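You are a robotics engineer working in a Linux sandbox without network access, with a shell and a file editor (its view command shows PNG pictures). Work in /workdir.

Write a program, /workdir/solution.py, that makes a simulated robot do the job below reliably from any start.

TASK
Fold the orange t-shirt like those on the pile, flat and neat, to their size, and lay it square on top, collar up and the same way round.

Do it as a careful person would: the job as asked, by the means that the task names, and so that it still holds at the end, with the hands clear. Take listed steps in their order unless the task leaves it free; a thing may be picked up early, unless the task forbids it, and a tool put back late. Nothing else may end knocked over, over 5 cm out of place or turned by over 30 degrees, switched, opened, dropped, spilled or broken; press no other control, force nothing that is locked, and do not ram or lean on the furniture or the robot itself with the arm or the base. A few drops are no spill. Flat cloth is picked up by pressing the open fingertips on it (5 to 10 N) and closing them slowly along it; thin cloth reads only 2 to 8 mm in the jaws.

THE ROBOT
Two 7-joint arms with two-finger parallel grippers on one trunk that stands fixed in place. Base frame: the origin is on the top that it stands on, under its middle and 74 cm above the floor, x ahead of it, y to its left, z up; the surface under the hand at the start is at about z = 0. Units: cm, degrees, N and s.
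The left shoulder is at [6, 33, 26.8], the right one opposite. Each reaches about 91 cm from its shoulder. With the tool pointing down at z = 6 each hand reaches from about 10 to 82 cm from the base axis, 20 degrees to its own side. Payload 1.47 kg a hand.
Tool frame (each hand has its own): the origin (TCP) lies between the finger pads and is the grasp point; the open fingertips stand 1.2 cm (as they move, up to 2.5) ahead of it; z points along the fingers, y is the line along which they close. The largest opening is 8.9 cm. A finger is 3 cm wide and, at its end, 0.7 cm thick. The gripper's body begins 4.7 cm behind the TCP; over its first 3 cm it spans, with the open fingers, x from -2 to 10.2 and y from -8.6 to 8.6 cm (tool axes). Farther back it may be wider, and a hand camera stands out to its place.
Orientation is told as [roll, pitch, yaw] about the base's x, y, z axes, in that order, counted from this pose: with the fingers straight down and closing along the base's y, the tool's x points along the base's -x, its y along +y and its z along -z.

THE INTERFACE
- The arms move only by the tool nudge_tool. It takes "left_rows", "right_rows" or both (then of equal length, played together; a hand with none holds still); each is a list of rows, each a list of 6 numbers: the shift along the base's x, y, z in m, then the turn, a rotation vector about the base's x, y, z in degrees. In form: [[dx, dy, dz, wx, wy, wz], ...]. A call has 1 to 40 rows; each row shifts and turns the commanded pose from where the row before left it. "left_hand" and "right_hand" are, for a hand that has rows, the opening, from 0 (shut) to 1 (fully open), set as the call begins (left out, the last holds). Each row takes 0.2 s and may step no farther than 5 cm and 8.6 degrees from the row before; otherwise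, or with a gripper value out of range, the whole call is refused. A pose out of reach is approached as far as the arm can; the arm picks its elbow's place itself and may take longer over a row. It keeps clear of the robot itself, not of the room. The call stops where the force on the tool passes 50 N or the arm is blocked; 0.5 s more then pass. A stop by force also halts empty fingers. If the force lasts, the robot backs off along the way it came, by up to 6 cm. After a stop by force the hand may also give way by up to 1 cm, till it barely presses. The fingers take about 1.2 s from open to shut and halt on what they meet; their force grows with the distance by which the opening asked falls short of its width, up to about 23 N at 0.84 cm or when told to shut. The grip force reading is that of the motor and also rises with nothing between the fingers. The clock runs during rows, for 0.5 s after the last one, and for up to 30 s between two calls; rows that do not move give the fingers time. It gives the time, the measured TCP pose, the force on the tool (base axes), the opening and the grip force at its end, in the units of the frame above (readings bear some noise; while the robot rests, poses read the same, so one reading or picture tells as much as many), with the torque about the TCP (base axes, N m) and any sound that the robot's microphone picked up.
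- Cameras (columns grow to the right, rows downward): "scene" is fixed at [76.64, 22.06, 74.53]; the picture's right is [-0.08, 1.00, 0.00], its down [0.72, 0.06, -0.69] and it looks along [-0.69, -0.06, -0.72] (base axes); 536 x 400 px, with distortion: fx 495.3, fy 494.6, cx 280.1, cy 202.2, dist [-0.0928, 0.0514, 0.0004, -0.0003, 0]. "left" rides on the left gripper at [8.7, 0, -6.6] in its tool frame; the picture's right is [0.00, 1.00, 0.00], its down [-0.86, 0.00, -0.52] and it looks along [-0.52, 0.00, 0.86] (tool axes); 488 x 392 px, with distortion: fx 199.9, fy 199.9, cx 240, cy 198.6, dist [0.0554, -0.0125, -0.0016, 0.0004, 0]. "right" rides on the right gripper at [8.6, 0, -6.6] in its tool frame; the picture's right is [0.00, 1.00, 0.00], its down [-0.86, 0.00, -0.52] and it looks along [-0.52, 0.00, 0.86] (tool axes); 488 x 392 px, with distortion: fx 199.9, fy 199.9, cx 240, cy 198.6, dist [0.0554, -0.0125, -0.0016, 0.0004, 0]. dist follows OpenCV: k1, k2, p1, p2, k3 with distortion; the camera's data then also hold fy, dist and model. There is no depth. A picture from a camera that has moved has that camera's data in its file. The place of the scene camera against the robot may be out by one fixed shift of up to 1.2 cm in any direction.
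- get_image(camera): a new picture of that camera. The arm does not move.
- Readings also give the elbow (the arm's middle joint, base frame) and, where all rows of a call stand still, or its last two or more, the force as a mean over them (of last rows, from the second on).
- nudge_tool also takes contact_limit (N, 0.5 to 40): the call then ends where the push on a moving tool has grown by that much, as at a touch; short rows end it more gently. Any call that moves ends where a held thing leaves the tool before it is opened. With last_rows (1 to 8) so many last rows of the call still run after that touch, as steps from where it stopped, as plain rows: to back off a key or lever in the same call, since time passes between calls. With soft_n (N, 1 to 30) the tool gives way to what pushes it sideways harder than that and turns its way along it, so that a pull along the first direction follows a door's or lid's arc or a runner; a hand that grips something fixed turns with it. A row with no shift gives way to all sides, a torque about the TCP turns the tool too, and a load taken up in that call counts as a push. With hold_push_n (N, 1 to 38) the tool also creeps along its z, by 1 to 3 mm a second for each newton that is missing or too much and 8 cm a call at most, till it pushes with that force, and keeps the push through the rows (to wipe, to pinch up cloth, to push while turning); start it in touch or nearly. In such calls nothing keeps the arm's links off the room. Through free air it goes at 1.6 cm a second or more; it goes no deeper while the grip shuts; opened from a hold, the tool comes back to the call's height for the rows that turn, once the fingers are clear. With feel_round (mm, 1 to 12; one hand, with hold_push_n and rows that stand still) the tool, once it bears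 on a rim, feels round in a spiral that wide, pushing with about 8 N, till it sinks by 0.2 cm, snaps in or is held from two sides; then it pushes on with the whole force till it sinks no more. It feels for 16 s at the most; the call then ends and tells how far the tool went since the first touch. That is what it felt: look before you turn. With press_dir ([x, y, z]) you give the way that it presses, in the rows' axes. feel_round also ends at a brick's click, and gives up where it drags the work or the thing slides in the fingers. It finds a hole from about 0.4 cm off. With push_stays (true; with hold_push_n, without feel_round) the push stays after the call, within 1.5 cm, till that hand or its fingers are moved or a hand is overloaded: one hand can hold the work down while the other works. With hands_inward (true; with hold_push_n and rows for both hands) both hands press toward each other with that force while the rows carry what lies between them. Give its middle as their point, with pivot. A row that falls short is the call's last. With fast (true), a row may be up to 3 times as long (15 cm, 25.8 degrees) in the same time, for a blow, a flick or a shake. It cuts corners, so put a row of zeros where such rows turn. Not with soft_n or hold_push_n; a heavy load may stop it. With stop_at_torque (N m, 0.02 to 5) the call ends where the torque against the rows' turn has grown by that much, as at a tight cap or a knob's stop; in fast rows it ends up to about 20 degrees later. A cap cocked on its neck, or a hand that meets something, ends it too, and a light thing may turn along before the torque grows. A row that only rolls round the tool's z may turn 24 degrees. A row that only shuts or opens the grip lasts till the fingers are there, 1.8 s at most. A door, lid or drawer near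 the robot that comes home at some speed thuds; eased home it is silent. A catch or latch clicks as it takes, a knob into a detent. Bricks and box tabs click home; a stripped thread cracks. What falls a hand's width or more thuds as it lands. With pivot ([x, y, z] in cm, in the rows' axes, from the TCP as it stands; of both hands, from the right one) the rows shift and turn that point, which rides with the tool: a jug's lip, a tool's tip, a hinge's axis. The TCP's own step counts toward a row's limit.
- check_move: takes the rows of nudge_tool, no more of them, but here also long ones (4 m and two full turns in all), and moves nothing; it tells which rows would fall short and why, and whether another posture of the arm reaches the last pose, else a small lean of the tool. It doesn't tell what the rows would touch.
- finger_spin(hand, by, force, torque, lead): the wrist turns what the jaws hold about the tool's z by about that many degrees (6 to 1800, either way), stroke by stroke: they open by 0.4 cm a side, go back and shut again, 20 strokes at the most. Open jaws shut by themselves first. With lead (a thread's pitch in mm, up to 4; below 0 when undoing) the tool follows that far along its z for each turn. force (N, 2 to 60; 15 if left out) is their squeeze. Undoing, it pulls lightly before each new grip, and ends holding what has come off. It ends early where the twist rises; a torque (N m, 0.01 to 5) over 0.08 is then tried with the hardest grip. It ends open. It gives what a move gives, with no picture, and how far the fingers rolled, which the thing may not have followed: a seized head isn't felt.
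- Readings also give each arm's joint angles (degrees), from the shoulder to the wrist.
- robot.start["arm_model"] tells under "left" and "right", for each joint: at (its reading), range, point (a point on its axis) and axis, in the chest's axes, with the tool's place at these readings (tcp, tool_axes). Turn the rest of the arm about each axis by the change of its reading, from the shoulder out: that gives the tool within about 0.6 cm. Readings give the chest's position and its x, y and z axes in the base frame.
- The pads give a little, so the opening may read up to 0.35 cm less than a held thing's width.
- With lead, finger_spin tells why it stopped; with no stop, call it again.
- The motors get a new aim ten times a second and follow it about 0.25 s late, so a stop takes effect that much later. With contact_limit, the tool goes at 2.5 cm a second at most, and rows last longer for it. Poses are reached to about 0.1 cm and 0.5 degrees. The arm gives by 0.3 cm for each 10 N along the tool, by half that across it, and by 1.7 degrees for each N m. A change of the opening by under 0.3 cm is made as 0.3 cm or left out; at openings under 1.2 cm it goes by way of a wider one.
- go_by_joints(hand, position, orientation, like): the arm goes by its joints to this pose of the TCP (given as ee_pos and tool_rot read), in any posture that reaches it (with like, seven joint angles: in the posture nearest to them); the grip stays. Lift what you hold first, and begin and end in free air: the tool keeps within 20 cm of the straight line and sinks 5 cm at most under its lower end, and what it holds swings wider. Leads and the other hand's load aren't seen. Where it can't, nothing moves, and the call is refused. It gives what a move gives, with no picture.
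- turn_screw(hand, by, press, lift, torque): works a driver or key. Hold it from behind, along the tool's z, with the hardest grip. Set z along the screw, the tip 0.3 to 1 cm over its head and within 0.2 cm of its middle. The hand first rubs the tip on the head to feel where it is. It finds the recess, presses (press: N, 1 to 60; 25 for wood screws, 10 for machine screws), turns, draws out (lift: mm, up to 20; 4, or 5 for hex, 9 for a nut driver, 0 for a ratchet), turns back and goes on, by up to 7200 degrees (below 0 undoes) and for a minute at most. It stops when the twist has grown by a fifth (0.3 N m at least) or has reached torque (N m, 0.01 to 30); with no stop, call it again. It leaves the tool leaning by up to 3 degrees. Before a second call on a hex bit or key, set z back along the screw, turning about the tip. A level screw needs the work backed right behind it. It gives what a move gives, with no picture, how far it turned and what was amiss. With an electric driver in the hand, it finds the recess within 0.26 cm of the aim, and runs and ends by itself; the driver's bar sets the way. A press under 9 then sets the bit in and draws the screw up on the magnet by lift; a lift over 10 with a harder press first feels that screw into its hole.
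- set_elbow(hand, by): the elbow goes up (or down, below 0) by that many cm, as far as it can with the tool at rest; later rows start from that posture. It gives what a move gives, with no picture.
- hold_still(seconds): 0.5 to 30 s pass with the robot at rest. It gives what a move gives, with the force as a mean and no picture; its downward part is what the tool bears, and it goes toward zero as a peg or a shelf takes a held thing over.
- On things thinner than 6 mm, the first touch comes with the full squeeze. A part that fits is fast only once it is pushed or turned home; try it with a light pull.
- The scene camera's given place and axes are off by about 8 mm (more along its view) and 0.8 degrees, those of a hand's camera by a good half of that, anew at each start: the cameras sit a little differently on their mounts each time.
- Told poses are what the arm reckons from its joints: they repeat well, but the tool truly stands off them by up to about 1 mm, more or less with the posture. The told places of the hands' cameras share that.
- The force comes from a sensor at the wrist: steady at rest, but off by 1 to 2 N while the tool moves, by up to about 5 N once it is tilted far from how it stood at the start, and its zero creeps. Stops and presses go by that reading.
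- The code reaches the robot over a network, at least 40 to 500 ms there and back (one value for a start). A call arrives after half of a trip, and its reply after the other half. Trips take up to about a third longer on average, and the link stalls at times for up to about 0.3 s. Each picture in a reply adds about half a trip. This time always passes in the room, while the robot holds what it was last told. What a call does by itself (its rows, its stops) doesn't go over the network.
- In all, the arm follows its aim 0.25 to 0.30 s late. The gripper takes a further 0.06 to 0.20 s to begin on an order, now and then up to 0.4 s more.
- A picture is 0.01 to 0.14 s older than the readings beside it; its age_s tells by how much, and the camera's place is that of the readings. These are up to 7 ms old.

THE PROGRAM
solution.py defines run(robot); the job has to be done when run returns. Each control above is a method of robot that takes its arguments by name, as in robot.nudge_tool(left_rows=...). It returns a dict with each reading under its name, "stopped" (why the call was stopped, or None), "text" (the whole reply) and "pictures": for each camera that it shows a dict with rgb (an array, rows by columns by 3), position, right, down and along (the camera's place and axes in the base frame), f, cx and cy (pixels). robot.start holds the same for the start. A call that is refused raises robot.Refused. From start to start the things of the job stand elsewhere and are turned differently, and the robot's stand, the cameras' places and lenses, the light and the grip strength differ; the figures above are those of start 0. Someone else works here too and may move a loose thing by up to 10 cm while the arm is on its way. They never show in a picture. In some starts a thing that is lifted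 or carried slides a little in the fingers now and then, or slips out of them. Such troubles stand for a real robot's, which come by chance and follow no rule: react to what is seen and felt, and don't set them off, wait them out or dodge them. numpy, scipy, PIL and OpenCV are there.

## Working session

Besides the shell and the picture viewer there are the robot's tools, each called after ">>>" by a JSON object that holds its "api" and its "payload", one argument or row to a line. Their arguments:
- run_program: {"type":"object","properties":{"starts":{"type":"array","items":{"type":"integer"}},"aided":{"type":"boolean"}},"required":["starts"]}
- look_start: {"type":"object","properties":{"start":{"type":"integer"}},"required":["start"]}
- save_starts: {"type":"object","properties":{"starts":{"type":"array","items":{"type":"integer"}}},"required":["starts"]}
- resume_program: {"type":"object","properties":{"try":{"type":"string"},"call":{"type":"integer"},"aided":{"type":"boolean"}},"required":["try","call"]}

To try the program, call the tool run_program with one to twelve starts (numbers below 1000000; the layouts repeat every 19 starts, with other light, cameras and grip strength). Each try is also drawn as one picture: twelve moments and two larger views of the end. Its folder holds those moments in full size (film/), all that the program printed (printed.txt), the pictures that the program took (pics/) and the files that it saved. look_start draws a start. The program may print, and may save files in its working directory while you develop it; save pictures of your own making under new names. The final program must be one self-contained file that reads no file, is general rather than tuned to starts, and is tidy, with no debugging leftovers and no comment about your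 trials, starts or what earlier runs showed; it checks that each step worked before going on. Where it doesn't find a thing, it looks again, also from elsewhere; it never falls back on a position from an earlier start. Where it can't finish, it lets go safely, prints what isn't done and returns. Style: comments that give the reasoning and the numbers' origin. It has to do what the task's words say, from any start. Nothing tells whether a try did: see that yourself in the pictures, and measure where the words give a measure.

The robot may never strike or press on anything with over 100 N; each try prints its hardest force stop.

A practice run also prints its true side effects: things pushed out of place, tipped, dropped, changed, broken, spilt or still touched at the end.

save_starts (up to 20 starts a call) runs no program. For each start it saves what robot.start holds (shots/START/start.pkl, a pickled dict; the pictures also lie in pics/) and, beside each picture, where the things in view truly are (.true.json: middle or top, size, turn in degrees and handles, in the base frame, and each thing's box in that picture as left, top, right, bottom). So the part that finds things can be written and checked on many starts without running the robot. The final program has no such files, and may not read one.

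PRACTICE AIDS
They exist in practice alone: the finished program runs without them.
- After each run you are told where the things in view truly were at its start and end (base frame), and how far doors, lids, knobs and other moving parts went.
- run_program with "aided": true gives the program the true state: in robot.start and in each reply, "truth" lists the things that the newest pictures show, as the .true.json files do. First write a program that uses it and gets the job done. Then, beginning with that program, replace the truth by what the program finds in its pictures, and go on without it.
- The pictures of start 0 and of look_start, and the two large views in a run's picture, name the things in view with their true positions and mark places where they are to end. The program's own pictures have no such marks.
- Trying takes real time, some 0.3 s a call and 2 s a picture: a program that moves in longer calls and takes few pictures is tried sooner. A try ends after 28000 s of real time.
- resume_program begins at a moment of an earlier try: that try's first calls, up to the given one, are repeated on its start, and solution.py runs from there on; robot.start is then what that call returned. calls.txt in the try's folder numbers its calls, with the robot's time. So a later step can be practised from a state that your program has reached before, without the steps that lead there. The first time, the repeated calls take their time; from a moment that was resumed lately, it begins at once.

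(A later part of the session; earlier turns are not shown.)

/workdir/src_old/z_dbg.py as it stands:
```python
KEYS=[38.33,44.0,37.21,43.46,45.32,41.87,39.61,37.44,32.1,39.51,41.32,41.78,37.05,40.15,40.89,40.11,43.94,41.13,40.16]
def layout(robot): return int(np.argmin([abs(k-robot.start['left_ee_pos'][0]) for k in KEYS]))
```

```bash
cd /workdir; for b in 020 021 022 023; do dev/sum.sh $b '^(PACKET top[34]|TROUBLE)'; done 2>&1 | cut -c1-130; cat dev/sum.sh; cat dev/pk.py; cat src/z_dbg.py
```

```text
== 020_start0 
[9] t=42.0 real=62 rows=3 open=None {}  left hand out of reach, approached as far as the arm can: row 3 (row 3: the arm is stretch
== 021_start0  [0.33 0.53] [0.69 0.76]
PACKET top3 [23.66, 21.35] 139.9 size 18.25 20.03 fill 0.94 print [-0.21, 0.01] 0.0
PACKET top4 [42.46, 24.41] 322.32 size 18.06 19.9 fill 0.91 print [-1.61, -0.38] 28.540000915527344
== 022_start1  [0.4 0.36] [0.4 0.32] [0.32 0.36] [0.64 0.6] [0.4]
PACKET top3 [23.83, 18.98] 144.15 size 17.52 19.95 fill 0.94 print [-0.25, 0.06] 0.0
PACKET top4 [43.21, 22.6] 324.08 size 18.51 20.76 fill 0.89 print [-1.87, 0.13] 31.479999542236328
== 022_start3  [0.36 0.36] [0.53 0.26] [0.36 0.33] [0.73 0.59] [0.36]
PACKET top3 [27.71, 20.89] 137.52 size 18.01 19.79 fill 0.89 print [-0.34, 0.09] 0.0
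PACKET top4 [44.81, 22.31] 322.04 size 18.97 21.47 fill 0.87 print [-1.15, -0.59] 33.91999816894531
== 022_start5  [0.41 0.41] [0.44 0.24] [0.37 0.27] [0.54 0.68] [0.37]
PACKET top3 [27.78, 25.38] 135.18 size 17.97 19.53 fill 0.92 print [-0.38, 0.07] 0.0
PACKET top4 [41.31, 21.4] 312.53 size 18.71 21.52 fill 0.88 print [-0.54, -0.15] 28.100000381469727
== 022_start6  [0.32 0.36] [0.32 0.27] [0.36 0.27] [0.57 0.57] [0.4]
PACKET top3 [23.05, 19.05] 140.33 size 18.12 19.88 fill 0.91 print [-0.43, 0.07] 0.0
PACKET top4 [40.65, 19.74] 324.15 size 18.35 21.42 fill 0.9 print [-1.42, -0.29] 30.6200008392334
== 022_start7  [0.45 0.38] [0.45 0.24] [0.32 0.49] [0.59 0.59] [0.38]
PACKET top3 [24.82, 21.03] 145.23 size 18.25 19.3 fill 0.93 print [-0.17, -0.07] 0.0
PACKET top4 [40.95, 23.64] 327.69 size 18.41 20.83 fill 0.91 print [-1.38, -0.18] 33.20000076293945
== 022_start8 
== 022_start9  [0.24 0.35] [0.44 0.35] [0.33 0.33] [0.44 0.68] [0.4]
PACKET top3 [26.95, 18.39] 137.6 size 17.74 19.49 fill 0.91 print [-0.49, 0.08] 0.0
PACKET top4 [44.31, 18.29] 314.24 size 18.75 22.04 fill 0.86 print [-0.94, -0.13] 29.149999618530273
== 022_start12  [0.33 0.25] [0.28 0.33] [0.28 0.4] [0.47 0.65] [0.4]
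PACKET top3 [27.11, 17.91] 135.93 size 18.23 19.44 fill 0.93 print [-0.25, 0.05] 0.0
PACKET top4 [45.99, 19.28] 316.09 size 17.71 20.66 fill 0.92 print [-1.37, -0.34] 32.119998931884766
== 022_start13  [0.24 0.36] [0.32 0.36] [0.36 0.4] [0.56 0.6] [0.44]
PACKET top3 [23.18, 18.7] 136.87 size 17.33 19.26 fill 0.94 print [-0.15, -0.06] 0.0
PACKET top4 [37.02, 15.51] 315.92 size 17.78 21.0 fill 0.9 print [-0.75, -0.27] 28.299999237060547
== 022_start15  [0.31 0.36] [0.39 0.31] [0.36 0.29] [0.6 0.65] [0.36]
PACKET top3 [23.64, 16.08] 139.52 size 17.67 19.44 fill 0.92 print [-0.19, 0.09] 0.0
PACKET top4 [41.48, 18.41] 317.08 size 18.05 20.92 fill 0.9 print [-0.75, -0.73] 27.81999969482422
== 022_start16  [0.33 0.35] [0.4 0.35] [0.33 0.29] [0.73 0.64] [0.48]
PACKET top3 [29.62, 22.22] 129.63 size 18.13 19.76 fill 0.91 print [-0.28, 0.13] 0.0
PACKET top4 [45.5, 19.55] 311.12 size 18.63 21.02 fill 0.89 print [-1.38, -0.57] 33.4900016784668
== 022_start18  [0.41 0.36] [0.56 0.48] [0.32 0.41] [0.71 0.64] [0.64]
PACKET top3 [25.15, 19.58] 139.47 size 18.54 19.44 fill 0.9 print [-0.12, 0.25] 0.0
PACKET top4 [43.61, 22.94] 319.6 size 18.71 20.35 fill 0.87 print [-1.58, -0.58] 31.399999618530273
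== 023_start114  [0.4 0.24] [0.4 0.4] [0.53 0.44] [0.55 0.64] [0.4]
PACKET top3 [24.57, 21.29] 140.37 size 18.39 19.32 fill 0.93 print [-0.25, -0.05] 0.0
PACKET top4 [42.61, 23.56] 137.13 size 19.19 21.08 fill 0.89 print [1.16, 0.2] 30.670000076293945
== 023_start116  [0.35 0.48] [0.48 0.35] [0.32 0.45] [0.67 0.45]
PACKET top3 [24.21, 20.15] 139.89 size 18.23 19.47 fill 0.92 print [-0.34, 0.07] 0.0
TROUBLE a move was refused (the controller broke the call off; the robot may have moved)
PACKET top4 [48.77, 18.9] 142.05 size 21.55 24.49 fill 0.67 print [-4.53, 2.22] 24.93000030517578
TROUBLE the shirt does not lie as a packet
TROUBLE the shirt does not lie as a packet
TROUBLE the shirt does not lie as a packet
== 023_start118  [0.23 0.23] [0.51 0.35] [0.27 0.35] [0.62 0.66] [0.35]
PACKET top3 [25.68, 18.92] 129.05 size 18.5 19.37 fill 0.94 print [-0.24, -0.1] 0.0
PACKET top4 [41.26, 15.67] 129.42 size 18.81 20.84 fill 0.9 print [1.08, 0.22] 30.600000381469727
== 023_start120  [0.3 0.34] [0.61 0.27] [0.42 0.34] [0.42 0.65] [0.42]
PACKET top3 [22.58, 19.65] 137.46 size 18.91 20.15 fill 0.87 print [-0.81, 0.19] 0.0
PACKET top4 [39.85, 18.93] 135.05 size 19.21 20.87 fill 0.87 print [1.5, 0.56] 31.610000610351562
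== 023_start122  [0.51 0.35] [0.23 0.27] [0.35 0.31] [0.7 0.59] [0.39]
PACKET top3 [29.23, 20.04] 135.69 size 18.79 19.94 fill 0.91 print [-0.33, 0.03] 0.0
TROUBLE a move was refused (the controller broke the call off; the robot may have moved)
PACKET top4 [49.98, 20.15] 138.88 size 19.58 21.06 fill 0.91 print [0.26, 0.69] 31.389999389648438
== 023_start123  [0.24 0.36] [0.28 0.28] [0.28 0.32] [0.68 0.56] [0.44]
PACKET top3 [26.77, 18.03] 136.98 size 18.66 19.42 fill 0.92 print [-0.39, -0.07] 0.0
PACKET top4 [44.5, 19.21] 137.61 size 19.3 21.34 fill 0.92 print [1.22, 0.44] 35.099998474121094
== 023_start124  [0.44 0.4] [0.48 0.28] [0.32 0.52] [0.56 0.68] [0.72]
PACKET top3 [27.43, 19.7] 139.46 size 19.29 19.52 fill 0.93 print [-0.23, 0.09] 0.0
PACKET top4 [43.75, 19.84] 137.88 size 19.24 21.13 fill 0.91 print [1.22, 0.55] 32.130001068115234
== 023_start125  [0.53 0.36] [0.41 0.41] [0.32 0.41] [0.65 0.68] [0.41]
PACKET top3 [24.72, 20.96] 137.63 size 18.87 20.02 fill 0.92 print [-0.24, -0.14] 0.0
PACKET top4 [41.23, 20.85] 138.69 size 19.51 20.42 fill 0.89 print [1.45, 0.11] 31.40999984741211
== 023_start127  [0.24 0.4] [0.32 0.24] [0.36 0.28] [0.28 0.72] [0.68]
PACKET top3 [22.91, 18.75] 133.62 size 18.65 19.72 fill 0.9 print [-0.32, 0.17] 0.0
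PACKET top4 [37.39, 14.58] 130.09 size 19.24 20.81 fill 0.92 print [0.47, 0.27] 30.25
== 023_start128  [0.32 0.39] [0.53 0.37] [0.39 0.37] [0.55 0.53] [0.53]
PACKET top3 [25.1, 19.03] 135.82 size 18.57 19.46 fill 0.92 print [-0.27, 0.13] 0.0
PACKET top4 [44.47, 20.56] 137.79 size 18.89 20.84 fill 0.91 print [1.09, 0.44] 31.059999465942383
== 023_start131  [0.23 0.23] [0.47 0.39] [0.36 0.44] [0.6 0.57] [0.39]
PACKET top3 [25.07, 21.02] 144.04 size 18.47 19.62 fill 0.91 print [-0.41, -0.0] 0.0
TROUBLE a move was refused (the controller broke the call off; the robot may have moved)
PACKET top4 [42.46, 20.55] 143.13 size 19.41 20.94 fill 0.91 print [0.43, 0.31] 35.279998779296875
== 023_start132  [0.31 0.37] [0.41 0.31] [0.37 0.37] [0.31 0.54] [0.51]
PACKET top3 [25.03, 19.46] 137.01 size 18.77 19.29 fill 0.94 print [-0.25, 0.08] 0.0
PACKET top4 [43.93, 20.33] 133.04 size 18.94 21.26 fill 0.9 print [1.32, 0.35] 33.79999923706055
#!/bin/bash
# sum.sh RUNNO pattern
cd /workdir; for d in $(ls -d runs/$1_start* | sort -t t -k3 -n); do echo "== ${d#runs/} $(grep ^PINCH $d/log.txt | sed 's/PINCH//; s/, / /g' | tr -d '\n')"; grep -E "${2:-^(STOP|PACKET|END)}|reach|short|stopped" $d/log.txt | cut -c1-${3:-170}; done
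# pk.py out RUNNO cols z tag [tag...] : top views, each centred and squared on the packet by the log
import sys, glob, os, pickle,re,ast; sys.path.insert(0,'/workdir/dev')
from vis import *
out,run,cols,z=sys.argv[1],sys.argv[2],int(sys.argv[3]),float(sys.argv[4]); ims=[]
for d in sorted(glob.glob(f'/workdir/runs/{run}_start*'),key=lambda s:int(s.split('start')[1])):
    log=open(d+'/log.txt').read()
    for tag in sys.argv[5:]:
        m=re.findall(r'PACKET %s (\[.*?\]) (\S+)'%tag,log); f=sorted(glob.glob(f'{d}/p*_{tag}.pkl'))
        if not m or not f: continue
        p=pickle.load(open(f[-1],'rb')); a=np.radians(float(m[-1][1]))
        im=ortho(p,np.array(ast.literal_eval(m[-1][0])),np.array([np.cos(a),np.sin(a)]),(-13,13),(-12,12),z=z,res=0.085)
        cv2.putText(im,d.split('start')[1]+' '+tag,(20,26),0,0.45,(0,255,0),1); ims.append(im)
while len(ims)%cols: ims.append(np.zeros_like(ims[0]))
cv2.imwrite(out,np.vstack([np.hstack(ims[i:i+cols]) for i in range(0,len(ims),cols)]))


LAY=np.array([[65.9,45.1,124],[66.7,46,110],[63.5,45,133],[68.2,40.9,116],[59.7,40.7,109],[61.9,43.8,107],[63.3,38.9,104],[63,44.6,155],[65.7,46.2,125],[64.7,41.3,147],[63.7,42.6,116],[64.2,40.9,108],[65,47.5,145],[59.8,35,167],[64.7,44.4,146],[62.2,41.4,167],[63.7,44.5,152],[60.5,44.2,143],[64.7,46.8,128]])
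HEM=np.array([138,143,140,138,127,135,139,146,133,137,140,138,135,136,136,138,130,141,137])
VARS={}
def picked(j):
    k=int(np.argmin(np.linalg.norm(LAY-np.r_[j.pile.frame.origin,j.pile.frame.angle%360],axis=1)+abs(HEM-j.shirt.frame.angle)))
    V.update(VARS.get(k,{})); note('VAR',k,V)
def setup(j): pass
def slip(self, ways, step):
    """dev: lets one hand lose the cloth part of the way along the n-th carry"""
    self.carries = getattr(self, 'carries', 0) + 1
    if V.get('slip', (0,))[0] != self.carries: return False
    _, hand, share = V['slip']
    self.arms.move({h: w[1:max(2, int(len(w) * share))] for h, w in ways.items()}, step=step)
    self.arms.stay([hand], 2, 3.0); self.arms.stay([hand], 4, 0.0); note('SLIPPED', hand)
    return True
Job.slip = slip
def finish(j):
    G=j.pile.frame; a=j.arms; j.F0=G
    a.move({'left':[view_pose(G.origin,36,-180)]},8.9); j.tag='end'; j.shoot('left')
    a.move({'right':[pose((60,14),13,-100,72*unit(80))]},8.9); j.tag='side'; j.shoot('right')
    a.move({'right':[pose((58,4),26,-110,60*unit(70))]},8.9)
```

```bash
cd /workdir; cat src/a_head.py src/b_arms.py
```

```text
"""Folds the orange t-shirt to the size of those on the pile and lays it on top of them.

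The shirt lies on its face. Both hands fold each side, with its sleeve, over the back, bring the
hem up to the shoulders and turn the packet over like a page, so that its collar shows. Only the
left arm reaches the pile, and a packet that hangs from one hand falls into pleats; so that hand
draws it by its fold round the pile and up over the collars. Every step is planned from a picture
of a hand's camera, checked by another, and tried again if it did not work.

Units: cm, degrees and N, in the base frame.
"""
import contextlib
import itertools
from functools import partial

import cv2
import numpy as np
from scipy.optimize import least_squares
from scipy.spatial import cKDTree
from scipy.spatial.transform import Rotation

HANDS = ("left", "right")
UP = np.array([0.0, 0.0, 1.0])
SHOULDER = {"left": np.array([6.0, 33.0]), "right": np.array([6.0, -33.0])}
FULL_OPEN = 8.9                     # the jaws' largest opening
TIP = 2.5                           # from the TCP to the tips of the shut fingers
LENS = np.array([-8.7, 0.0, 9.1])   # the hand's camera from those tips, upright at yaw 0
EMPTY = 0.09                        # one ply, doubled, reads 0.15 in the jaws; empty jaws read 0
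HALF_SPAN = 7.3                     # half the least distance of two hands' fingertips
PRINT = 10.0                        # cm2 of white that mark a shirt's face; its print has 35
AXLE = 10.0                         # behind a towing hand, the middle of what lies on the table
ROUND = 24.5                        # half the pile's diagonal, half a packet's width and 2 to spare
TOLERANCE = 2.5                     # the task's, for the size and for the edges
TRIES = 3                           # for each step
import pickle, time  # DEV
LOG = open('log.txt', 'w')  # DEV
T0 = time.time()  # DEV
def note(*a): print(*[np.round(x, 2).tolist() if isinstance(x, (np.ndarray, float, np.floating)) else x for x in a], file=LOG, flush=True)  # DEV
V = {}  # DEV


class Trouble(Exception):
    """A step did not go as planned; the job lets go, looks again and may repeat it."""


def unit(degrees):
    return np.array([np.cos(np.radians(degrees)), np.sin(np.radians(degrees))])


def heading(vector):
    return np.degrees(np.arctan2(vector[1], vector[0]))


def nearest_turn(angle, to, period=360.0):
    """The equivalent of `angle` that lies closest to `to`."""
    return to + (angle - to + period / 2) % period - period / 2


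class Frame:
    """Axes on the table: u runs toward a garment's collar, v to the right of that."""

    def __init__(self, origin, angle):
        self.origin, self.angle = np.array(origin, float), angle
        self.u, self.v = unit(angle), unit(angle - 90)

    def at(self, u, v):
        return self.origin + u * self.u + v * self.v

    def local(self, points):
        return (np.asarray(points) - self.origin) @ np.array([self.u, self.v]).T

    def moved(self, u, v):
        return Frame(self.at(u, v), self.angle)


# ---------------------------------------------------------------- moving the hands

def pose(xy, z, yaw, lean=(0.0, 0.0)):
    """A hand's pose: where its shut fingertips are, its yaw and its lean.

    The lean is a level vector, in degrees, toward which the fingers point. The yaw is not
    wrapped: it stays between -360 and 0, the ends of the wrist's turn for an arm that points
    ahead, so that straight blends of these poses never cross the wrist's stop.
    """
    return np.array([xy[0], xy[1], z, yaw, lean[0], lean[1]], float)


def at_height(p, z):
    return np.r_[p[:2], z, p[3:]]


def tilt(lean):
    return Rotation.from_rotvec([lean[1], -lean[0], 0.0], degrees=True)


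def tcp_of(p):
    turn = tilt(p[4:]) * Rotation.from_euler("z", p[3], degrees=True)
    return p[:3] + TIP * turn.apply(UP), turn


def view_pose(xy, height, yaw):
    """Puts the hand's camera over xy.

    It looks 31 degrees in toward the fingers; with the hand pitched by half of that, what lies
    straight below it shows well clear of them.
    """
    p = pose(xy, height, yaw, -15 * unit(yaw))
    p[:3] -= tcp_of(p)[1].apply(LENS)
    return p


def within_reach(hand, p):
    """Leans a hand about its fingertips, as far as its wrist needs to stay in a good range.

    By the arm's model the wrist is 27 cm up the tool, and the arm is stretched with it 63 cm
    from the shoulder (plus an offset of 7.6). Close in, the elbow backs out behind the
    shoulder, where the left arm has the wall: the inner bound keeps it within 10 cm.
    The last joint stops 355 degrees short of the arm's heading; the elbow can lend 7 more.
    """
    arm, p = heading(p[:2] - SHOULDER[hand]), p.copy()
    outward, p[3] = unit(arm), max(p[3], arm - 362)
    inner = np.interp(p[2], [1, 3, 6, 9, 13, 21], [11.5, 16, 21.5, 25.5, 27.5, 28.5])
    for _ in range(4):
        wrist = p[:3] + tilt(p[4:]).apply(np.r_[-7.6 * outward, 27]) - np.r_[SHOULDER[hand], 26.8]
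        excess = max(np.linalg.norm(wrist) - 63, 0) - max(inner - wrist[:2] @ outward, 0)
        p[4:] += np.degrees(excess / 27) * outward
    return p


def blend(hand, start, end, rows):
    """The poses of a straight move. A hand that starts out of range comes into it by degrees."""
    lack = within_reach(hand, start) - start
    return [within_reach(hand, start + (end - start) * t) - (1 - t) * lack
            for t in np.linspace(0, 1, rows + 1)[1:]]


class Arms:
    """Moves the hands through absolute poses, and raises Trouble where they do not get there."""

    def __init__(self, robot):
        self.robot = robot
        self.at = {hand: np.zeros(6) for hand in HANDS}
        self.n = 0  # DEV
        self._read(robot.start, self.at)

    def _read(self, reply, expected):
        self.reply = reply
        for hand in HANDS:
            turn = Rotation.from_euler("xyz", reply[hand + "_tool_rot"], degrees=True)
            fingers = turn.apply(-UP)
            lean = fingers[:2] * np.degrees(1 / np.sinc(np.arccos(min(1.0, -fingers[2])) / np.pi))
            yaw = heading((tilt(lean).inv() * turn).apply([1.0, 0.0, 0.0]))
            tip = np.array(reply[hand + "_ee_pos"]) + TIP * fingers
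            self.at[hand] = pose(tip, tip[2], nearest_turn(yaw, expected[hand][3]), lean)

    def _call(self, control, arguments, expected):
        """Tells whether the call was carried out. A refused one may have been broken off on its
        way, so the hands' poses are then read anew."""
        try:
            reply, carried_out = control(**arguments), True
        except self.robot.Refused as refusal:
            print(f"A move was refused: {refusal}.")
            note('REFUSED', refusal)  # DEV
            reply, carried_out = self.robot.hold_still(seconds=0.5), False
        self._read(reply, expected)
        self.n += 1; d = reply  # DEV
        note(f"[{self.n}] t={d['time_s']} real={time.time()-T0:.0f}", {k: len(x) if 'rows' in k else round(x * 8.9, 1) if '_hand' in k else x for k, x in arguments.items() if k not in ('position', 'orientation', 'like')}, d['stopped'] or '', *[l for l in d['text'].split('\n') if 'reach' in l or 'short' in l or 'sound' in l or 'heard' in l])  # DEV
        for h in [h for h in HANDS if h + '_rows' in arguments or arguments.get('hand') == h]: note('    ', h[0], np.round(self.at[h], 1), 'F', d[h + '_force'], 'w', d[h + '_width'], 'g', d[h + '_grasp_force'], 'q', [int(q) for q in d[h + '_joint angles']])  # DEV
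        if reply["stopped"]:
            raise Trouble(f"a move was stopped ({reply['stopped']})")
        return carried_out

    def progress(self, ways):
        """The index of those poses, on equally long ways, that the hands are nearest to."""
        return np.argmin(sum(np.linalg.norm(np.array(way) - self.at[hand], axis=1)
                             for hand, way in ways.items()))

    def _nudge(self, tracks, opening, options):
        """One call with a pose a row. If it is broken off, the rest is sent again."""
        goal = {**self.at, **{hand: track[-1] for hand, track in tracks.items()}}
        for _ in range(TRIES):
            arguments = dict(options)
            for hand, track in tracks.items():
                stations = [tcp_of(p) for p in [self.at[hand]] + track]
                arguments[hand + "_rows"] = [
                    np.r_[(b - a) / 100, (rb * ra.inv()).as_rotvec(degrees=True)].tolist()
                    for (a, ra), (b, rb) in zip(stations, stations[1:])]
                if opening is not None:
                    arguments[hand + "_hand"] = opening / FULL_OPEN
            if self._call(self.robot.nudge_tool, arguments, goal):
                break
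            done = self.progress(tracks)
            tracks = {hand: track[done:] for hand, track in tracks.items()}
        else:
            raise Trouble("a move was refused again and again")
        # Poses are met to 0.1 cm; only a pressing hand may be higher or lower.
        axes = 2 if "hold_push_n" in options else 3
        for hand in tracks:
            if np.linalg.norm((self.at[hand] - goal[hand])[:axes]) > 1.5:
                raise Trouble(f"the {hand} hand fell short of its aim")

    def move(self, ways, opening=None, step=4.2):
        """Takes each hand through its poses, in step with the other, `step` cm a row at most."""
        if not all(np.isfinite(way).all() for way in ways.values()):
            raise Trouble("the picture gave no place to go to")
        tracks = {hand: [self.at[hand]] for hand in ways}
        for leg in range(max(len(way) for way in ways.values())):
            for rows in range(1, 90):
                legs = {hand: blend(hand, tracks[hand][-1], way[min(leg, len(way) - 1)], rows)
                        for hand, way in ways.items()}
                steps = np.concatenate([np.diff(tracks[hand][-1:] + legs[hand], axis=0)
                                        for hand in ways])
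                # A row may go 5 cm and turn 8.6 degrees.
                if (np.linalg.norm(steps[:, :3], axis=1).max() <= step
                        and np.linalg.norm(steps[:, 3:], axis=1).max() <= 8.0):
                    break
            for hand in ways:
                tracks[hand] += legs[hand]
        # A call takes 40 rows. Cloth is carried in shorter ones, as long ones may be broken off.
        rows, most = len(tracks[next(iter(ways))]) - 1, 12 if any(map(self.holds, ways)) else 40
        for part in np.array_split(np.arange(1, rows + 1), np.ceil(rows / most)):
            self._nudge({hand: [track[i] for i in part] for hand, track in tracks.items()},
                        opening, {})

    def stay(self, hands, rows, opening=None, **options):
        self._nudge({hand: [self.at[hand]] * rows for hand in hands}, opening, options)

    def centre_left_elbow(self):
        """Brings the left elbow back over its arm; dodging the other arm swings it to the wall."""
        p = self.at["left"]
        arm, (place, turn) = heading(p[:2] - SHOULDER["left"]), tcp_of(p)
        # With the third and the fifth joint at zero, the whole arm lies in one upright plane.
        arguments = dict(hand="left", position=place.tolist(),
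                         orientation=turn.as_euler("xyz", degrees=True).tolist(),
                         like=[-arm, 0, 0, 116, 0, 62, p[3] - arm + 180])
        if not self._call(self.robot.go_by_joints, arguments, dict(self.at)):
            raise Trouble("the left elbow could not be brought back")

    def raised(self, hand, z):
        """The hand's pose as it stands, but at least z high."""
        return at_height(self.at[hand], max(self.at[hand][2], z))

    def holds(self, hand):
        """Whether the jaws are shut on cloth, which reads 0.8 cm at the most."""
        return EMPTY < self.reply[hand + "_width"] < 1.5
```

```bash
cd /workdir; cat src/c_eyes.py; python dev/pk.py tmp/a.png 024 6 1.2 top3 top4
```

```text
# ---------------------------------------------------------------- seeing

class Shot:
    """One picture of a hand's camera, with the outlines of the orange things in it."""

    def __init__(self, hand, picture, mounts):
        self.hand, self.picture, self.mounts = hand, picture, mounts
        self.rgb = cv2.GaussianBlur(np.asarray(picture["rgb"], np.float32), (0, 0), 0.7)
        self.matrix = np.array([[picture["f"], 0, picture["cx"]],
                                [0, picture["fy"], picture["cy"]], [0, 0, 1.0]])
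        self.dist = np.array(picture["dist"], float)
        self.blobs = self._find_blobs()

    def _find_blobs(self):
        """Each as (rays of its outline, which of them are a true edge and not a hidden one)."""
        fine = cv2.resize(self.rgb, None, fx=2, fy=2, interpolation=cv2.INTER_LINEAR)
        red, green, blue = np.moveaxis(fine, 2, 0)
        # (R - G) / (R + G) is about 0.35 on the cloth and 0.05 on the table, in any light.
        dark = red < 0.27 * np.percentile(red, 80)
        orange = ((red - green) > 0.19 * (red + green + 10)) & (green > 0.9 * blue) & ~dark
        orange = cv2.morphologyEx(orange.astype(np.uint8), cv2.MORPH_OPEN, np.ones((3, 3)))
        # The black fingers, the gripper's body at the bottom and the rim cut outlines off.
        hidden = cv2.morphologyEx(dark.astype(np.uint8), cv2.MORPH_OPEN, np.ones((9, 9)))
        hidden[-130:] = 1
        labels = cv2.connectedComponents(hidden)[1]
        hidden = (labels == labels[-1, 0]).astype(np.uint8)
        hidden[:1], hidden[:, :1], hidden[:, -1:] = 1, 1, 1
        hidden = cv2.dilate(hidden, np.ones((13, 13)))
        blobs = []
        for contour in cv2.findContours(orange, cv2.RETR_EXTERNAL, cv2.CHAIN_APPROX_NONE)[0]:
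            if cv2.contourArea(contour) > 3000:
                pixels = contour[::2, 0]
                blobs.append((self.rays((pixels - 0.5) / 2), hidden[pixels[:, 1], pixels[:, 0]] == 0))
        return blobs

    def rays(self, pixels):
        flat = cv2.undistortPoints(np.asarray(pixels, float)[:, None], self.matrix, self.dist)[:, 0]
        return np.c_[flat, np.ones(len(flat))]

    def camera(self, mount=None):
        """Place and axes of the camera, with the mount's error (shift, turn) taken out."""
        mount = self.mounts[self.hand] if mount is None else mount
        axes = np.array([self.picture[name] for name in ("right", "down", "along")], float).T
        return (np.array(self.picture["position"], float) + axes @ mount[:3],
                axes @ Rotation.from_rotvec(mount[3:], degrees=True).as_matrix())

    def on_plane(self, rays, z, mount=None):
        place, axes = self.camera(mount)
        ways = rays @ axes.T
        return place[:2] + ways[:, :2] * ((place[2] - z) / np.maximum(-ways[:, 2:], 0.05))

    def from_above(self, frame, us, vs, z):
        """The picture redrawn on the level z: a row for each of us, a column for each of vs."""
        u, v = np.meshgrid(us, vs, indexing="ij")
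        points = np.c_[frame.at(u.reshape(-1, 1), v.reshape(-1, 1)), np.full(u.size, z)]
        place, axes = self.camera()
        pixels = cv2.projectPoints((points - place) @ axes, np.zeros(3), np.zeros(3),
                                   self.matrix, self.dist)[0]
        return cv2.remap(self.rgb, pixels.reshape(*u.shape, 2).astype(np.float32), None,
                         cv2.INTER_LINEAR)

    def outlines(self, z):
        return [Outline(self, rays, seen, z) for rays, seen in self.blobs]

    def outline_near(self, xy, z, least_area=120.0):
        """The orange thing on the level z that is nearest to xy, or None."""
        found = [o for o in self.outlines(z) if least_area < o.area < 2500]
        return max(found, default=None, key=lambda o: cv2.pointPolygonTest(
            o.points.astype(np.float32), tuple(map(float, xy)), True))


class Outline:
    """The outline of an orange thing, taken to lie on the level z."""

    def __init__(self, shot, rays, seen, z):
        self.shot, self.rays, self.seen, self.z = shot, rays, seen, z
        self.points = shot.on_plane(rays, z)
        moments = cv2.moments(self.points.astype(np.float32))
        self.area = moments["m00"]
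        self.centre = np.array([moments["m10"], moments["m01"]]) / max(self.area, 1e-6)
        self.whole = seen.mean() > 0.985

    def on_level(self, z):
        return Outline(self.shot, self.rays, self.seen, z)

    def square_angle(self, near):
        """The direction, of four, that most of the outline runs along or across."""
        chords = np.roll(self.points, -10, 0) - np.roll(self.points, 10, 0)
        angles, lengths = heading(chords.T), np.hypot(*chords.T)
        best = max(range(90), key=lambda a: lengths[abs(nearest_turn(angles, a, 90) - a) < 5].sum())
        for _ in range(3):
            turned = nearest_turn(angles, best, 90)
            close = abs(turned - best) < 8
            best = np.average(turned[close], weights=lengths[close])
        return nearest_turn(best, near, 90)

    def white_print(self, shot=None, z=None):
        """The middle of the white print inside the outline, and the area that it covers.

        It is taken from the outline's own picture and level, unless others are given.
        """
        frame, grid = Frame(self.centre, 90), np.arange(-16, 16, 0.1)
        blue = (shot or self.shot).from_above(frame, grid, grid, z or self.z)[..., 2]
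        corners = np.round((frame.local(self.points)[:, ::-1] + 16) / 0.1).astype(np.int32)
        inside = cv2.fillPoly(np.zeros(blue.shape, np.uint8), [corners], 1)
        inside = cv2.erode(inside, np.ones((15, 15))) > 0
        # The orange cloth has little blue in it; the print has three times as much or more.
        cloth = np.median(blue[inside])
        weight = np.clip((blue - 1.6 * cloth - 15) / (cloth + 15), 0, 1) * inside
        total = weight.sum() + 1e-6
        return frame.at(weight.sum(1) @ grid / total, weight.sum(0) @ grid / total), total * 0.01

    def share_on(self, other, xy, radius=11.0):
        """How much of what shows of this outline around xy lies on the other one."""
        near = self.points[self.seen & (np.linalg.norm(self.points - xy, axis=1) < radius)]
        return np.mean(cKDTree(other.points).query(near)[0] < 0.9) if len(near) > 20 else 0.0


class Shirt:
    """The shirt at its full length, in a frame set on the hem below the middle of the collar."""

    def __init__(self, outline, angle=None):
        self.outline = outline
        if angle is None:
            # Of the four sides of an open shirt only the hem is a long straight edge.
            def flush(a):
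                u = outline.points @ unit(a)
                return np.ptp(outline.points[u < u.min() + 1.5] @ unit(a - 90)) * np.sum(u < u.min() + 1.5)
            angle = max(outline.square_angle(135) + np.array([0, 90, -90, -180]), key=flush)
        frame = Frame(outline.centre, outline.square_angle(angle))
        u, v = frame.local(outline.points).T
        # The two ends of the collar, some 10 cm apart, are the highest points of the outline.
        ends = []
        for _ in range(2):
            free = abs(v - ends[0][1]) > 6 if ends else np.isfinite(v)
            peak = np.flatnonzero(free)[np.argmax(u[free])]
            ends.append((u[peak], v[(u > u[peak] - 0.3) & (abs(v - v[peak]) < 2)].mean()))
        top, middle = np.mean(ends, 0)
        hem = np.median(u[(u < u.min() + 4) & (abs(v - middle) < 6)])
        self.frame, self.length = frame.moved(hem, middle), top - hem
        self.u, self.v = self.frame.local(outline.points).T

    def edge(self, side, low, high):
        """How far the edge on one side (+1 or -1) lies from the middle line, between two u."""
        return np.median(side * self.v[(side * self.v > 0) & (self.u > low) & (self.u < high)])

    def reach(self, side, low, high):
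        """The same for the farthest point."""
        return np.max(side * self.v[(self.u > low) & (self.u < high)])

    def hem_corner(self, side):
        out = self.edge(side, 1.5, 4.5)
        beside = (side * self.v > out - 4) & (side * self.v < out - 1) & (self.u < 6)
        return np.array([np.median(self.u[beside]), side * out])

    def cuff(self, side):
        """The upper and the lower corner of a sleeve that stands out."""
        points, out = np.c_[self.u, self.v], side * self.v
        sleeve = points[(out > out.max() - 6) & (self.u > 0.4 * self.length)]
        return points[np.argmax(out)], sleeve[np.argmax(sleeve @ [-1.0, 0.3 * side])]


class Packet:
    """A folded shirt, in a frame set on its middle."""

    def __init__(self, outline, angle):
        self.outline = outline
        frame = Frame(outline.centre, outline.square_angle(angle))
        points = frame.local(outline.points)
        low, high = points.min(0), points.max(0)
        self.frame = frame.moved(*(low + high) / 2)
        self.length, self.width = high - low
        self.u, self.v = self.frame.local(outline.points).T

    def fold_at(self, v):
        """The u of the folded edge, which lies opposite the collar."""
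        return np.median(self.u[(self.u < 0) & (abs(self.v - v) < 1.5)])

    def edge(self, side, low, high):
        return np.median(side * self.v[(side * self.v > 0) & (self.u > low) & (self.u < high)])


class Pile(Packet):
    """The top shirt of the pile, from its outlines in a view from aside and one from above."""

    def __init__(self, outlines):
        # The two lines of sight to the middle of the print cross at the height of the top.
        rows, sums = [], []
        for o in outlines:
            place = o.shot.camera()[0]
            slope = (o.white_print()[0] - place[:2]) / (o.z - place[2])
            rows += [[1, 0, -slope[0]], [0, 1, -slope[1]]]
            sums += list(place[:2] - slope * place[2])
        crossing = np.linalg.lstsq(np.array(rows), np.array(sums), rcond=None)[0]
        if np.abs(np.array(rows) @ crossing - sums).max() > 0.5 or not 1 < crossing[2] < 15:
            raise Trouble("the pile moved while it was measured")
        self.print_at, self.top = crossing[:2], crossing[2]
        # A folded shirt is widest about 1 cm under its top. The print lies low on the chest, so
        # the collar is on the far side of the middle from it.
        above = outlines[-1].on_level(self.top - 1)
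        super().__init__(above, heading(above.centre - self.print_at))


def fit_mounts(outlines):
    """Finds how the two hand cameras sit on their mounts from views of one flat outline.

    The told camera poses are off by about 0.45 cm and 0.45 degrees, which would put an edge
    up to 1 cm wrong; the hands' own poses are good to 0.1 cm. So the errors are those that
    make all views agree. Returns them and the share of the outlines that then agrees.
    """
    def placed(errors):
        return [o.shot.on_plane(o.rays, o.z, errors.reshape(2, 6)[HANDS.index(o.shot.hand)])
                for o in outlines]

    def misfit(errors):
        points = placed(errors)
        gaps = [((points[i][mine] - points[j][theirs]) * normals).sum(1)
                for i, mine, j, theirs, normals in links]
        # Neighbouring points err alike, so each counts as if it were only good to 0.8 cm.
        return np.concatenate([np.concatenate(gaps) / 0.8, errors / usual])

    errors, usual = np.zeros(12), np.tile([0.3, 0.3, 0.45, 0.3, 0.3, 0.3], 2)
    for reach in (2.0, 1.0, 0.5, 0.4):
        points, links, shares = placed(errors), [], np.eye(len(outlines))
        for i, j in itertools.permutations(range(len(outlines)), 2):
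            mine = np.flatnonzero(outlines[i].seen)[::5]
            gap, theirs = cKDTree(points[j]).query(points[i][mine])
            shown = outlines[j].seen[theirs]
            keep = shown & (gap < reach)
            along = (np.roll(points[j], -4, 0) - np.roll(points[j], 4, 0))[theirs[keep]]
            normals = along[:, ::-1] * [1, -1] / (np.hypot(*along.T)[:, None] + 1e-9)
            links.append((i, mine[keep], j, theirs[keep], normals))
            shares[i, j] = keep.sum() / max(shown.sum(), 1)
        errors = least_squares(misfit, errors).x
    note('mounts', errors, 'shares', np.maximum(shares, shares.T).min(0))  # DEV
    return dict(zip(HANDS, errors.reshape(2, 6))), np.maximum(shares, shares.T).min()
```

View /workdir/tmp/a.png

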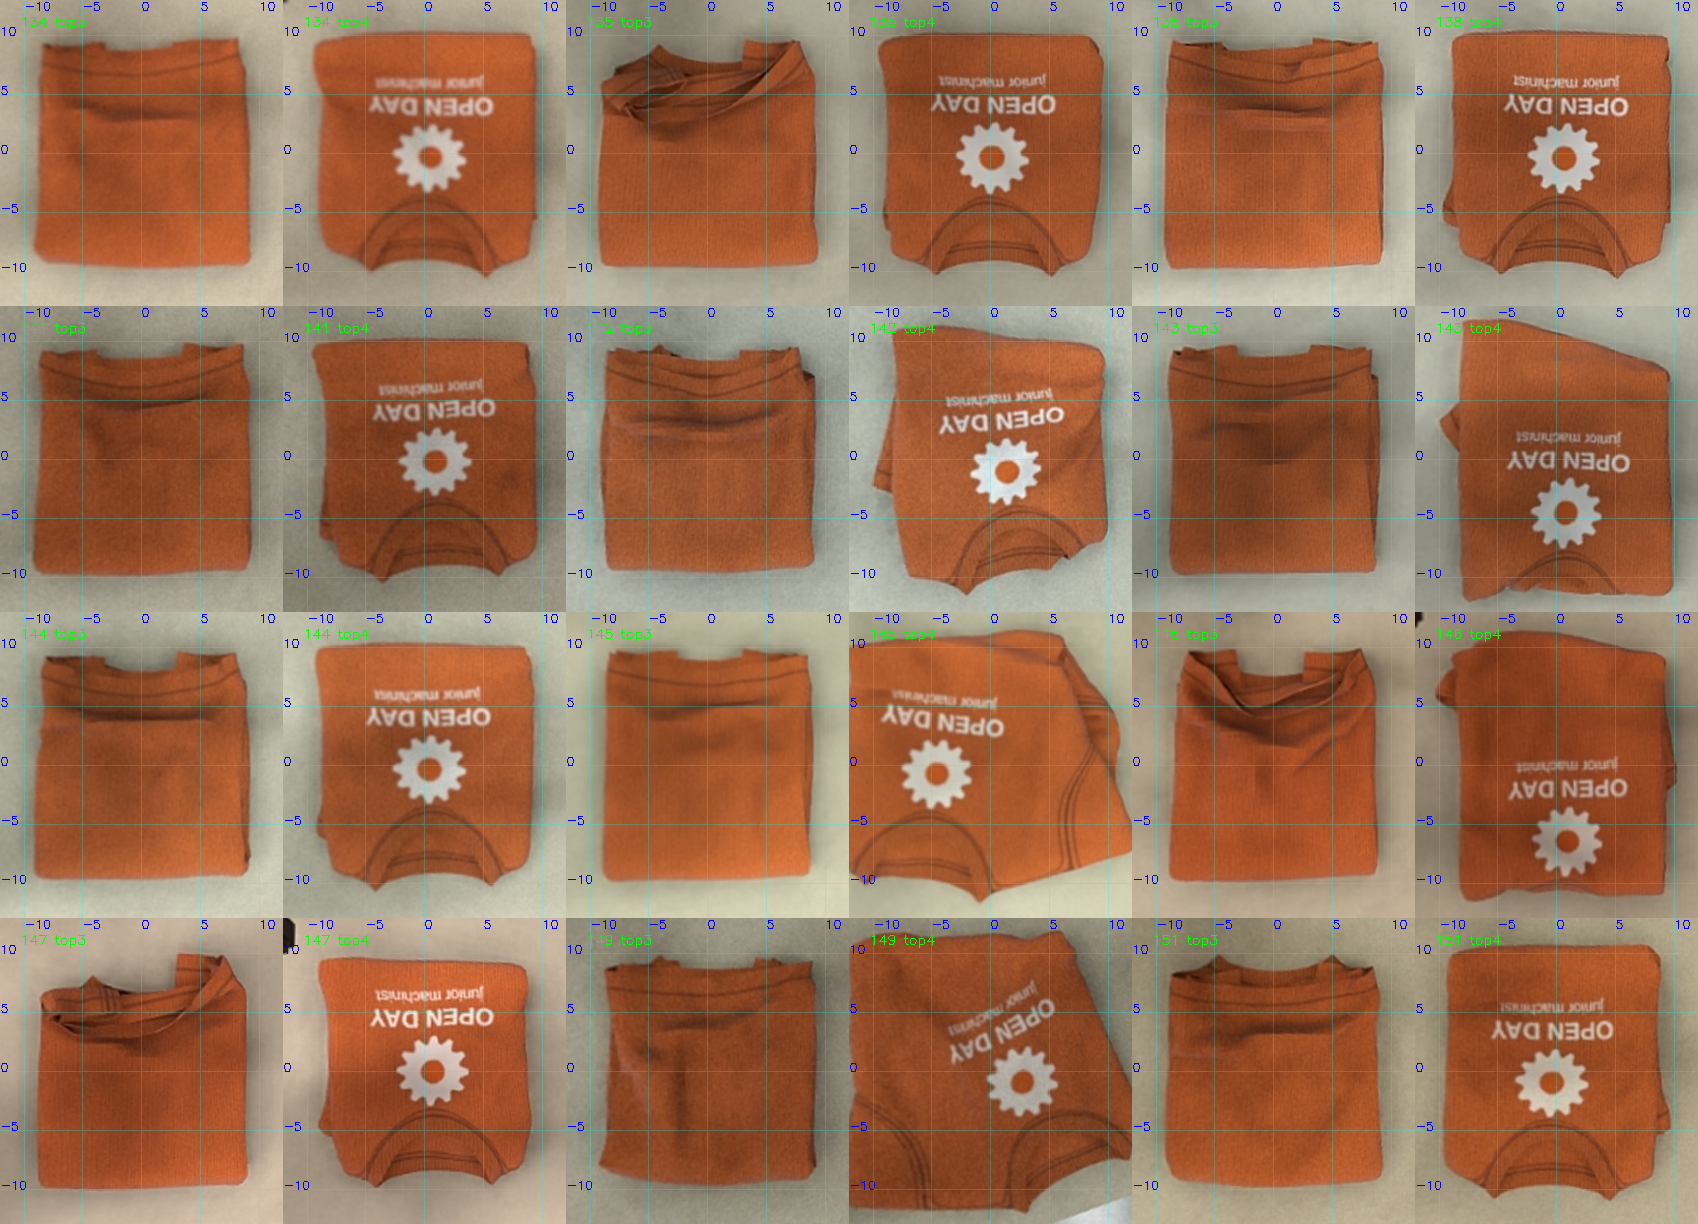

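```bash
cd /workdir; grep -n -A60 'PACKET top3' runs/024_start145/log.txt | cut -c1-200 | head -70
```

```text
191:PACKET top3 [27.5, 18.44] 135.33 size 17.9 19.71 fill 0.94 print [-0.14, -0.04] 0.0
192-[80] t=139.8 real=822 {'right_rows': 3, 'right_hand': 3.6} 
193-     r [28.3, 7.4, 14.0, -134.5, 4.1, 4.3] F [0.2, 0.5, -0.3] w 3.63 g 0.1 q [34, -1, 27, 131, -1, 44, 17]
194-[81] t=142.4 real=825 {'left_rows': 6, 'left_hand': 3.6} 
195-     l [42.3, 25.4, 11.0, -134.7, 0.1, 0.3] F [0.1, -0.1, -0.1] w 3.6 g 0.1 q [3, -11, 8, 145, 1, 45, 55]
196-[82] t=143.9 real=826 {'left_rows': 3, 'left_hand': 3.6, 'right_rows': 3, 'right_hand': 3.6} 
197-     l [36.6, 19.6, 4.7, -134.7, -4.2, -4.1] F [0.0, 0.0, -0.1] w 3.6 g 0.1 q [9, -6, 12, 153, 11, 36, 56]
198-     r [28.2, 7.4, 4.5, -134.5, 4.1, 4.3] F [0.0, 0.7, -0.6] w 3.63 g 0.0 q [35, 11, 25, 135, -12, 29, 25]
199-[83] pic left hover
200-share left 0.96
201-[84] pic right hover
202-share right 1.0
203-[85] t=145.2 real=834 {'left_rows': 1, 'right_rows': 1} 
204-     l [36.6, 19.6, 2.6, -134.7, -4.3, -4.2] F [0.2, 0.0, 0.2] w 3.6 g 0.0 q [9, -3, 12, 154, 11, 31, 56]
205-     r [28.3, 7.4, 2.7, -135.0, 4.5, 4.3] F [0.0, 0.6, -0.2] w 3.63 g 0.0 q [36, 13, 23, 135, -16, 26, 29]
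206-[86] t=147.9 real=869 {'hold_push_n': 8, 'left_rows': 10, 'right_rows': 10} 
207-     l [36.6, 19.5, 0.8, -134.7, -4.1, -4.3] F [-0.1, 0.5, 6.8] w 3.6 g 0.2 q [9, 0, 12, 154, 11, 27, 56]
208-     r [28.4, 7.8, 0.5, -134.8, 4.4, 4.7] F [-2.3, -0.9, 6.5] w 3.69 g 0.5 q [38, 17, 21, 135, -20, 23, 31]
209-[87] t=153.8 real=998 {'hold_push_n': 8, 'left_rows': 2, 'left_hand': 0.0, 'right_rows': 2, 'right_hand': 0.0} 
210-     l [36.6, 19.4, 0.8, -134.7, -4.1, -4.5] F [-1.2, 0.0, 7.8] w 0.27 g 5.2 q [9, 0, 12, 154, 12, 27, 56]
211-     r [28.5, 7.8, 0.6, -134.7, 4.6, 4.5] F [-1.1, -0.8, 7.9] w 0.57 g 28.0 q [38, 17, 21, 135, -20, 23, 32]
212-[88] t=154.6 real=1013 {'left_rows': 1, 'right_rows': 1} 
213-     l [36.6, 19.4, 0.8, -134.7, -4.1, -4.5] F [-1.0, -0.1, 7.8] w 0.27 g 4.9 q [9, 0, 12, 154, 12, 27, 56]
214-     r [28.5, 7.8, 0.6, -134.7, 4.6, 4.5] F [-1.1, -0.9, 7.9] w 0.57 g 28.3 q [38, 17, 21, 135, -20, 23, 32]
215-PINCH [0.27, 0.57]
216-[89] t=158.3 real=1071 {'left_rows': 11, 'right_rows': 11} 
217-     l [50.2, 12.6, 7.5, -134.6, -6.7, -6.3] F [-0.4, -0.2, -0.3] w 0.27 g 4.1 q [10, 16, 11, 118, 6, 49, 62]
218-     r [42.0, 0.2, 7.5, -134.8, 6.3, 6.1] F [0.0, 0.2, -0.8] w 0.57 g 27.7 q [22, 9, 19, 131, -5, 30, 1]
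219-[90] t=161.3 real=1110 {'left_rows': 11, 'right_rows': 11} 
220-     l [68.3, 8.0, 10.0, -134.7, -5.6, -7.0] F [-0.3, -0.4, -0.5] w 0.27 g 4.1 q [14, 51, 8, 58, 1, 73, 64]
221-     r [59.9, -4.3, 10.0, -134.8, 6.1, 6.6] F [0.1, 0.5, -0.6] w 0.57 g 28.3 q [14, 27, 14, 101, -5, 43, -14]
222-[91] t=165.1 real=1157 {'left_rows': 11, 'right_rows': 11} 
223-     l [55.6, 20.7, 11.7, -134.6, -6.4, -6.1] F [-0.1, -0.3, -0.4] w 0.27 g 4.1 q [3, 17, 7, 109, 5, 59, 53]
224-     r [47.0, 8.6, 11.7, -134.3, 6.1, 6.2] F [-0.1, 0.6, -0.8] w 0.57 g 28.4 q [28, 21, 18, 107, -9, 43, 6]
225-[92] t=168.1 real=1217 {'left_rows': 11, 'right_rows': 11} 
226-     l [45.8, 30.3, 2.8, -134.6, -6.3, -6.5] F [0.0, -0.6, -0.3] w 0.27 g 3.7 q [-2, 9, 3, 137, 9, 40, 38]
227-     r [37.5, 18.0, 2.8, -134.9, 6.6, 6.7] F [0.2, 0.4, -0.5] w 0.57 g 28.0 q [44, 32, 15, 106, -18, 33, 26]
228-[93] t=169.5 real=1257 {'left_rows': 1, 'left_hand': 5.0, 'right_rows': 1, 'right_hand': 5.0} 
229-     l [45.8, 30.3, 2.8, -134.6, -6.3, -6.5] F [-0.1, -0.3, -0.3] w 4.95 g 0.0 q [-2, 9, 3, 137, 9, 40, 38]
230-     r [37.4, 18.0, 2.8, -134.9, 6.6, 6.7] F [0.0, 0.3, -0.5] w 5.01 g 0.1 q [44, 32, 15, 106, -18, 33, 26]
231-[94] t=170.8 real=1278 {'left_rows': 3, 'right_rows': 3} 
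232-     l [45.1, 30.9, 4.8, -134.6, -6.2, -6.5] F [-0.1, -0.3, -0.3] w 4.95 g 0.0 q [-3, 5, 3, 138, 9, 43, 38]
233-     r [36.8, 18.6, 4.8, -134.9, 6.6, 6.7] F [-0.1, 0.2, -0.6] w 5.01 g 0.1 q [44, 30, 16, 106, -18, 36, 27]
234-[95] t=173.0 real=1281 {'left_rows': 4, 'right_rows': 4} 
235-     l [54.9, 29.7, 13.1, -134.4, -0.2, 0.1] F [-0.2, -0.2, -0.4] w 4.95 g 0.1 q [0, 8, 4, 118, 0, 52, 50]
236-     r [38.4, 8.8, 13.0, -134.8, 0.0, -0.1] F [-0.2, 0.4, -0.2] w 5.01 g 0.0 q [33, 16, 20, 109, -6, 55, 12]
237-[96] t=175.5 real=1284 {'left_rows': 5, 'left_hand': 8.9, 'right_rows': 5, 'right_hand': 8.9} 
238-     l [52.1, 43.9, 19.8, -134.5, -0.1, 0.1] F [0.1, -0.2, -0.5] w 8.88 g 0.0 q [-9, 1, -3, 116, 0, 62, 32]
239-     r [38.3, 8.7, 14.0, -134.8, 0.0, -0.1] F [0.2, 0.2, -0.3] w 8.88 g 0.1 q [33, 15, 20, 109, -6, 56, 11]
240-[97] t=177.0 real=1287 {'right_rows': 4, 'right_hand': 8.9} 
241-     r [46.9, 15.5, 21.0, -134.7, 10.3, 10.2] F [0.1, 0.5, -0.4] w 8.88 g 0.1 q [34, 20, 18, 94, -10, 51, 11]
242-[98] pic right top4
243-PACKET top4 [49.84, 19.59] 132.42 size 25.11 23.13 fill 0.8 print [0.78, -4.32] 28.940000534057617
244-TROUBLE the shirt does not lie as a packet
245-[99] t=179.7 real=1292 {'left_rows': 1, 'left_hand': 5.0, 'right_rows': 1, 'right_hand': 5.0} 
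246-     l [52.1, 43.9, 20.0, -134.5, -0.1, 0.1] F [0.0, -0.2, -0.6] w 4.95 g 0.1 q [-9, 1, -3, 116, 0, 62, 32]
247-     r [46.9, 15.5, 21.0, -134.9, 10.4, 10.7] F [-0.5, 0.6, -0.2] w 5.01 g 0.1 q [34, 20, 18, 95, -10, 50, 11]
248-[100] t=180.5 real=1293 {'left_rows': 1, 'right_rows': 1} 
249-     l [52.1, 43.9, 20.0, -134.5, -0.1, 0.1] F [0.0, -0.1, -0.6] w 4.95 g 0.1 q [-9, 1, -3, 116, 0, 62, 32]
250-     r [46.9, 15.5, 21.0, -134.9, 10.4, 10.7] F [-0.5, 0.6, -0.3] w 5.01 g 0.3 q [34, 20, 18, 95, -10, 50, 11]
251-[101] t=181.9 real=1295 {'right_rows': 1, 'right_hand': 8.9} 
```

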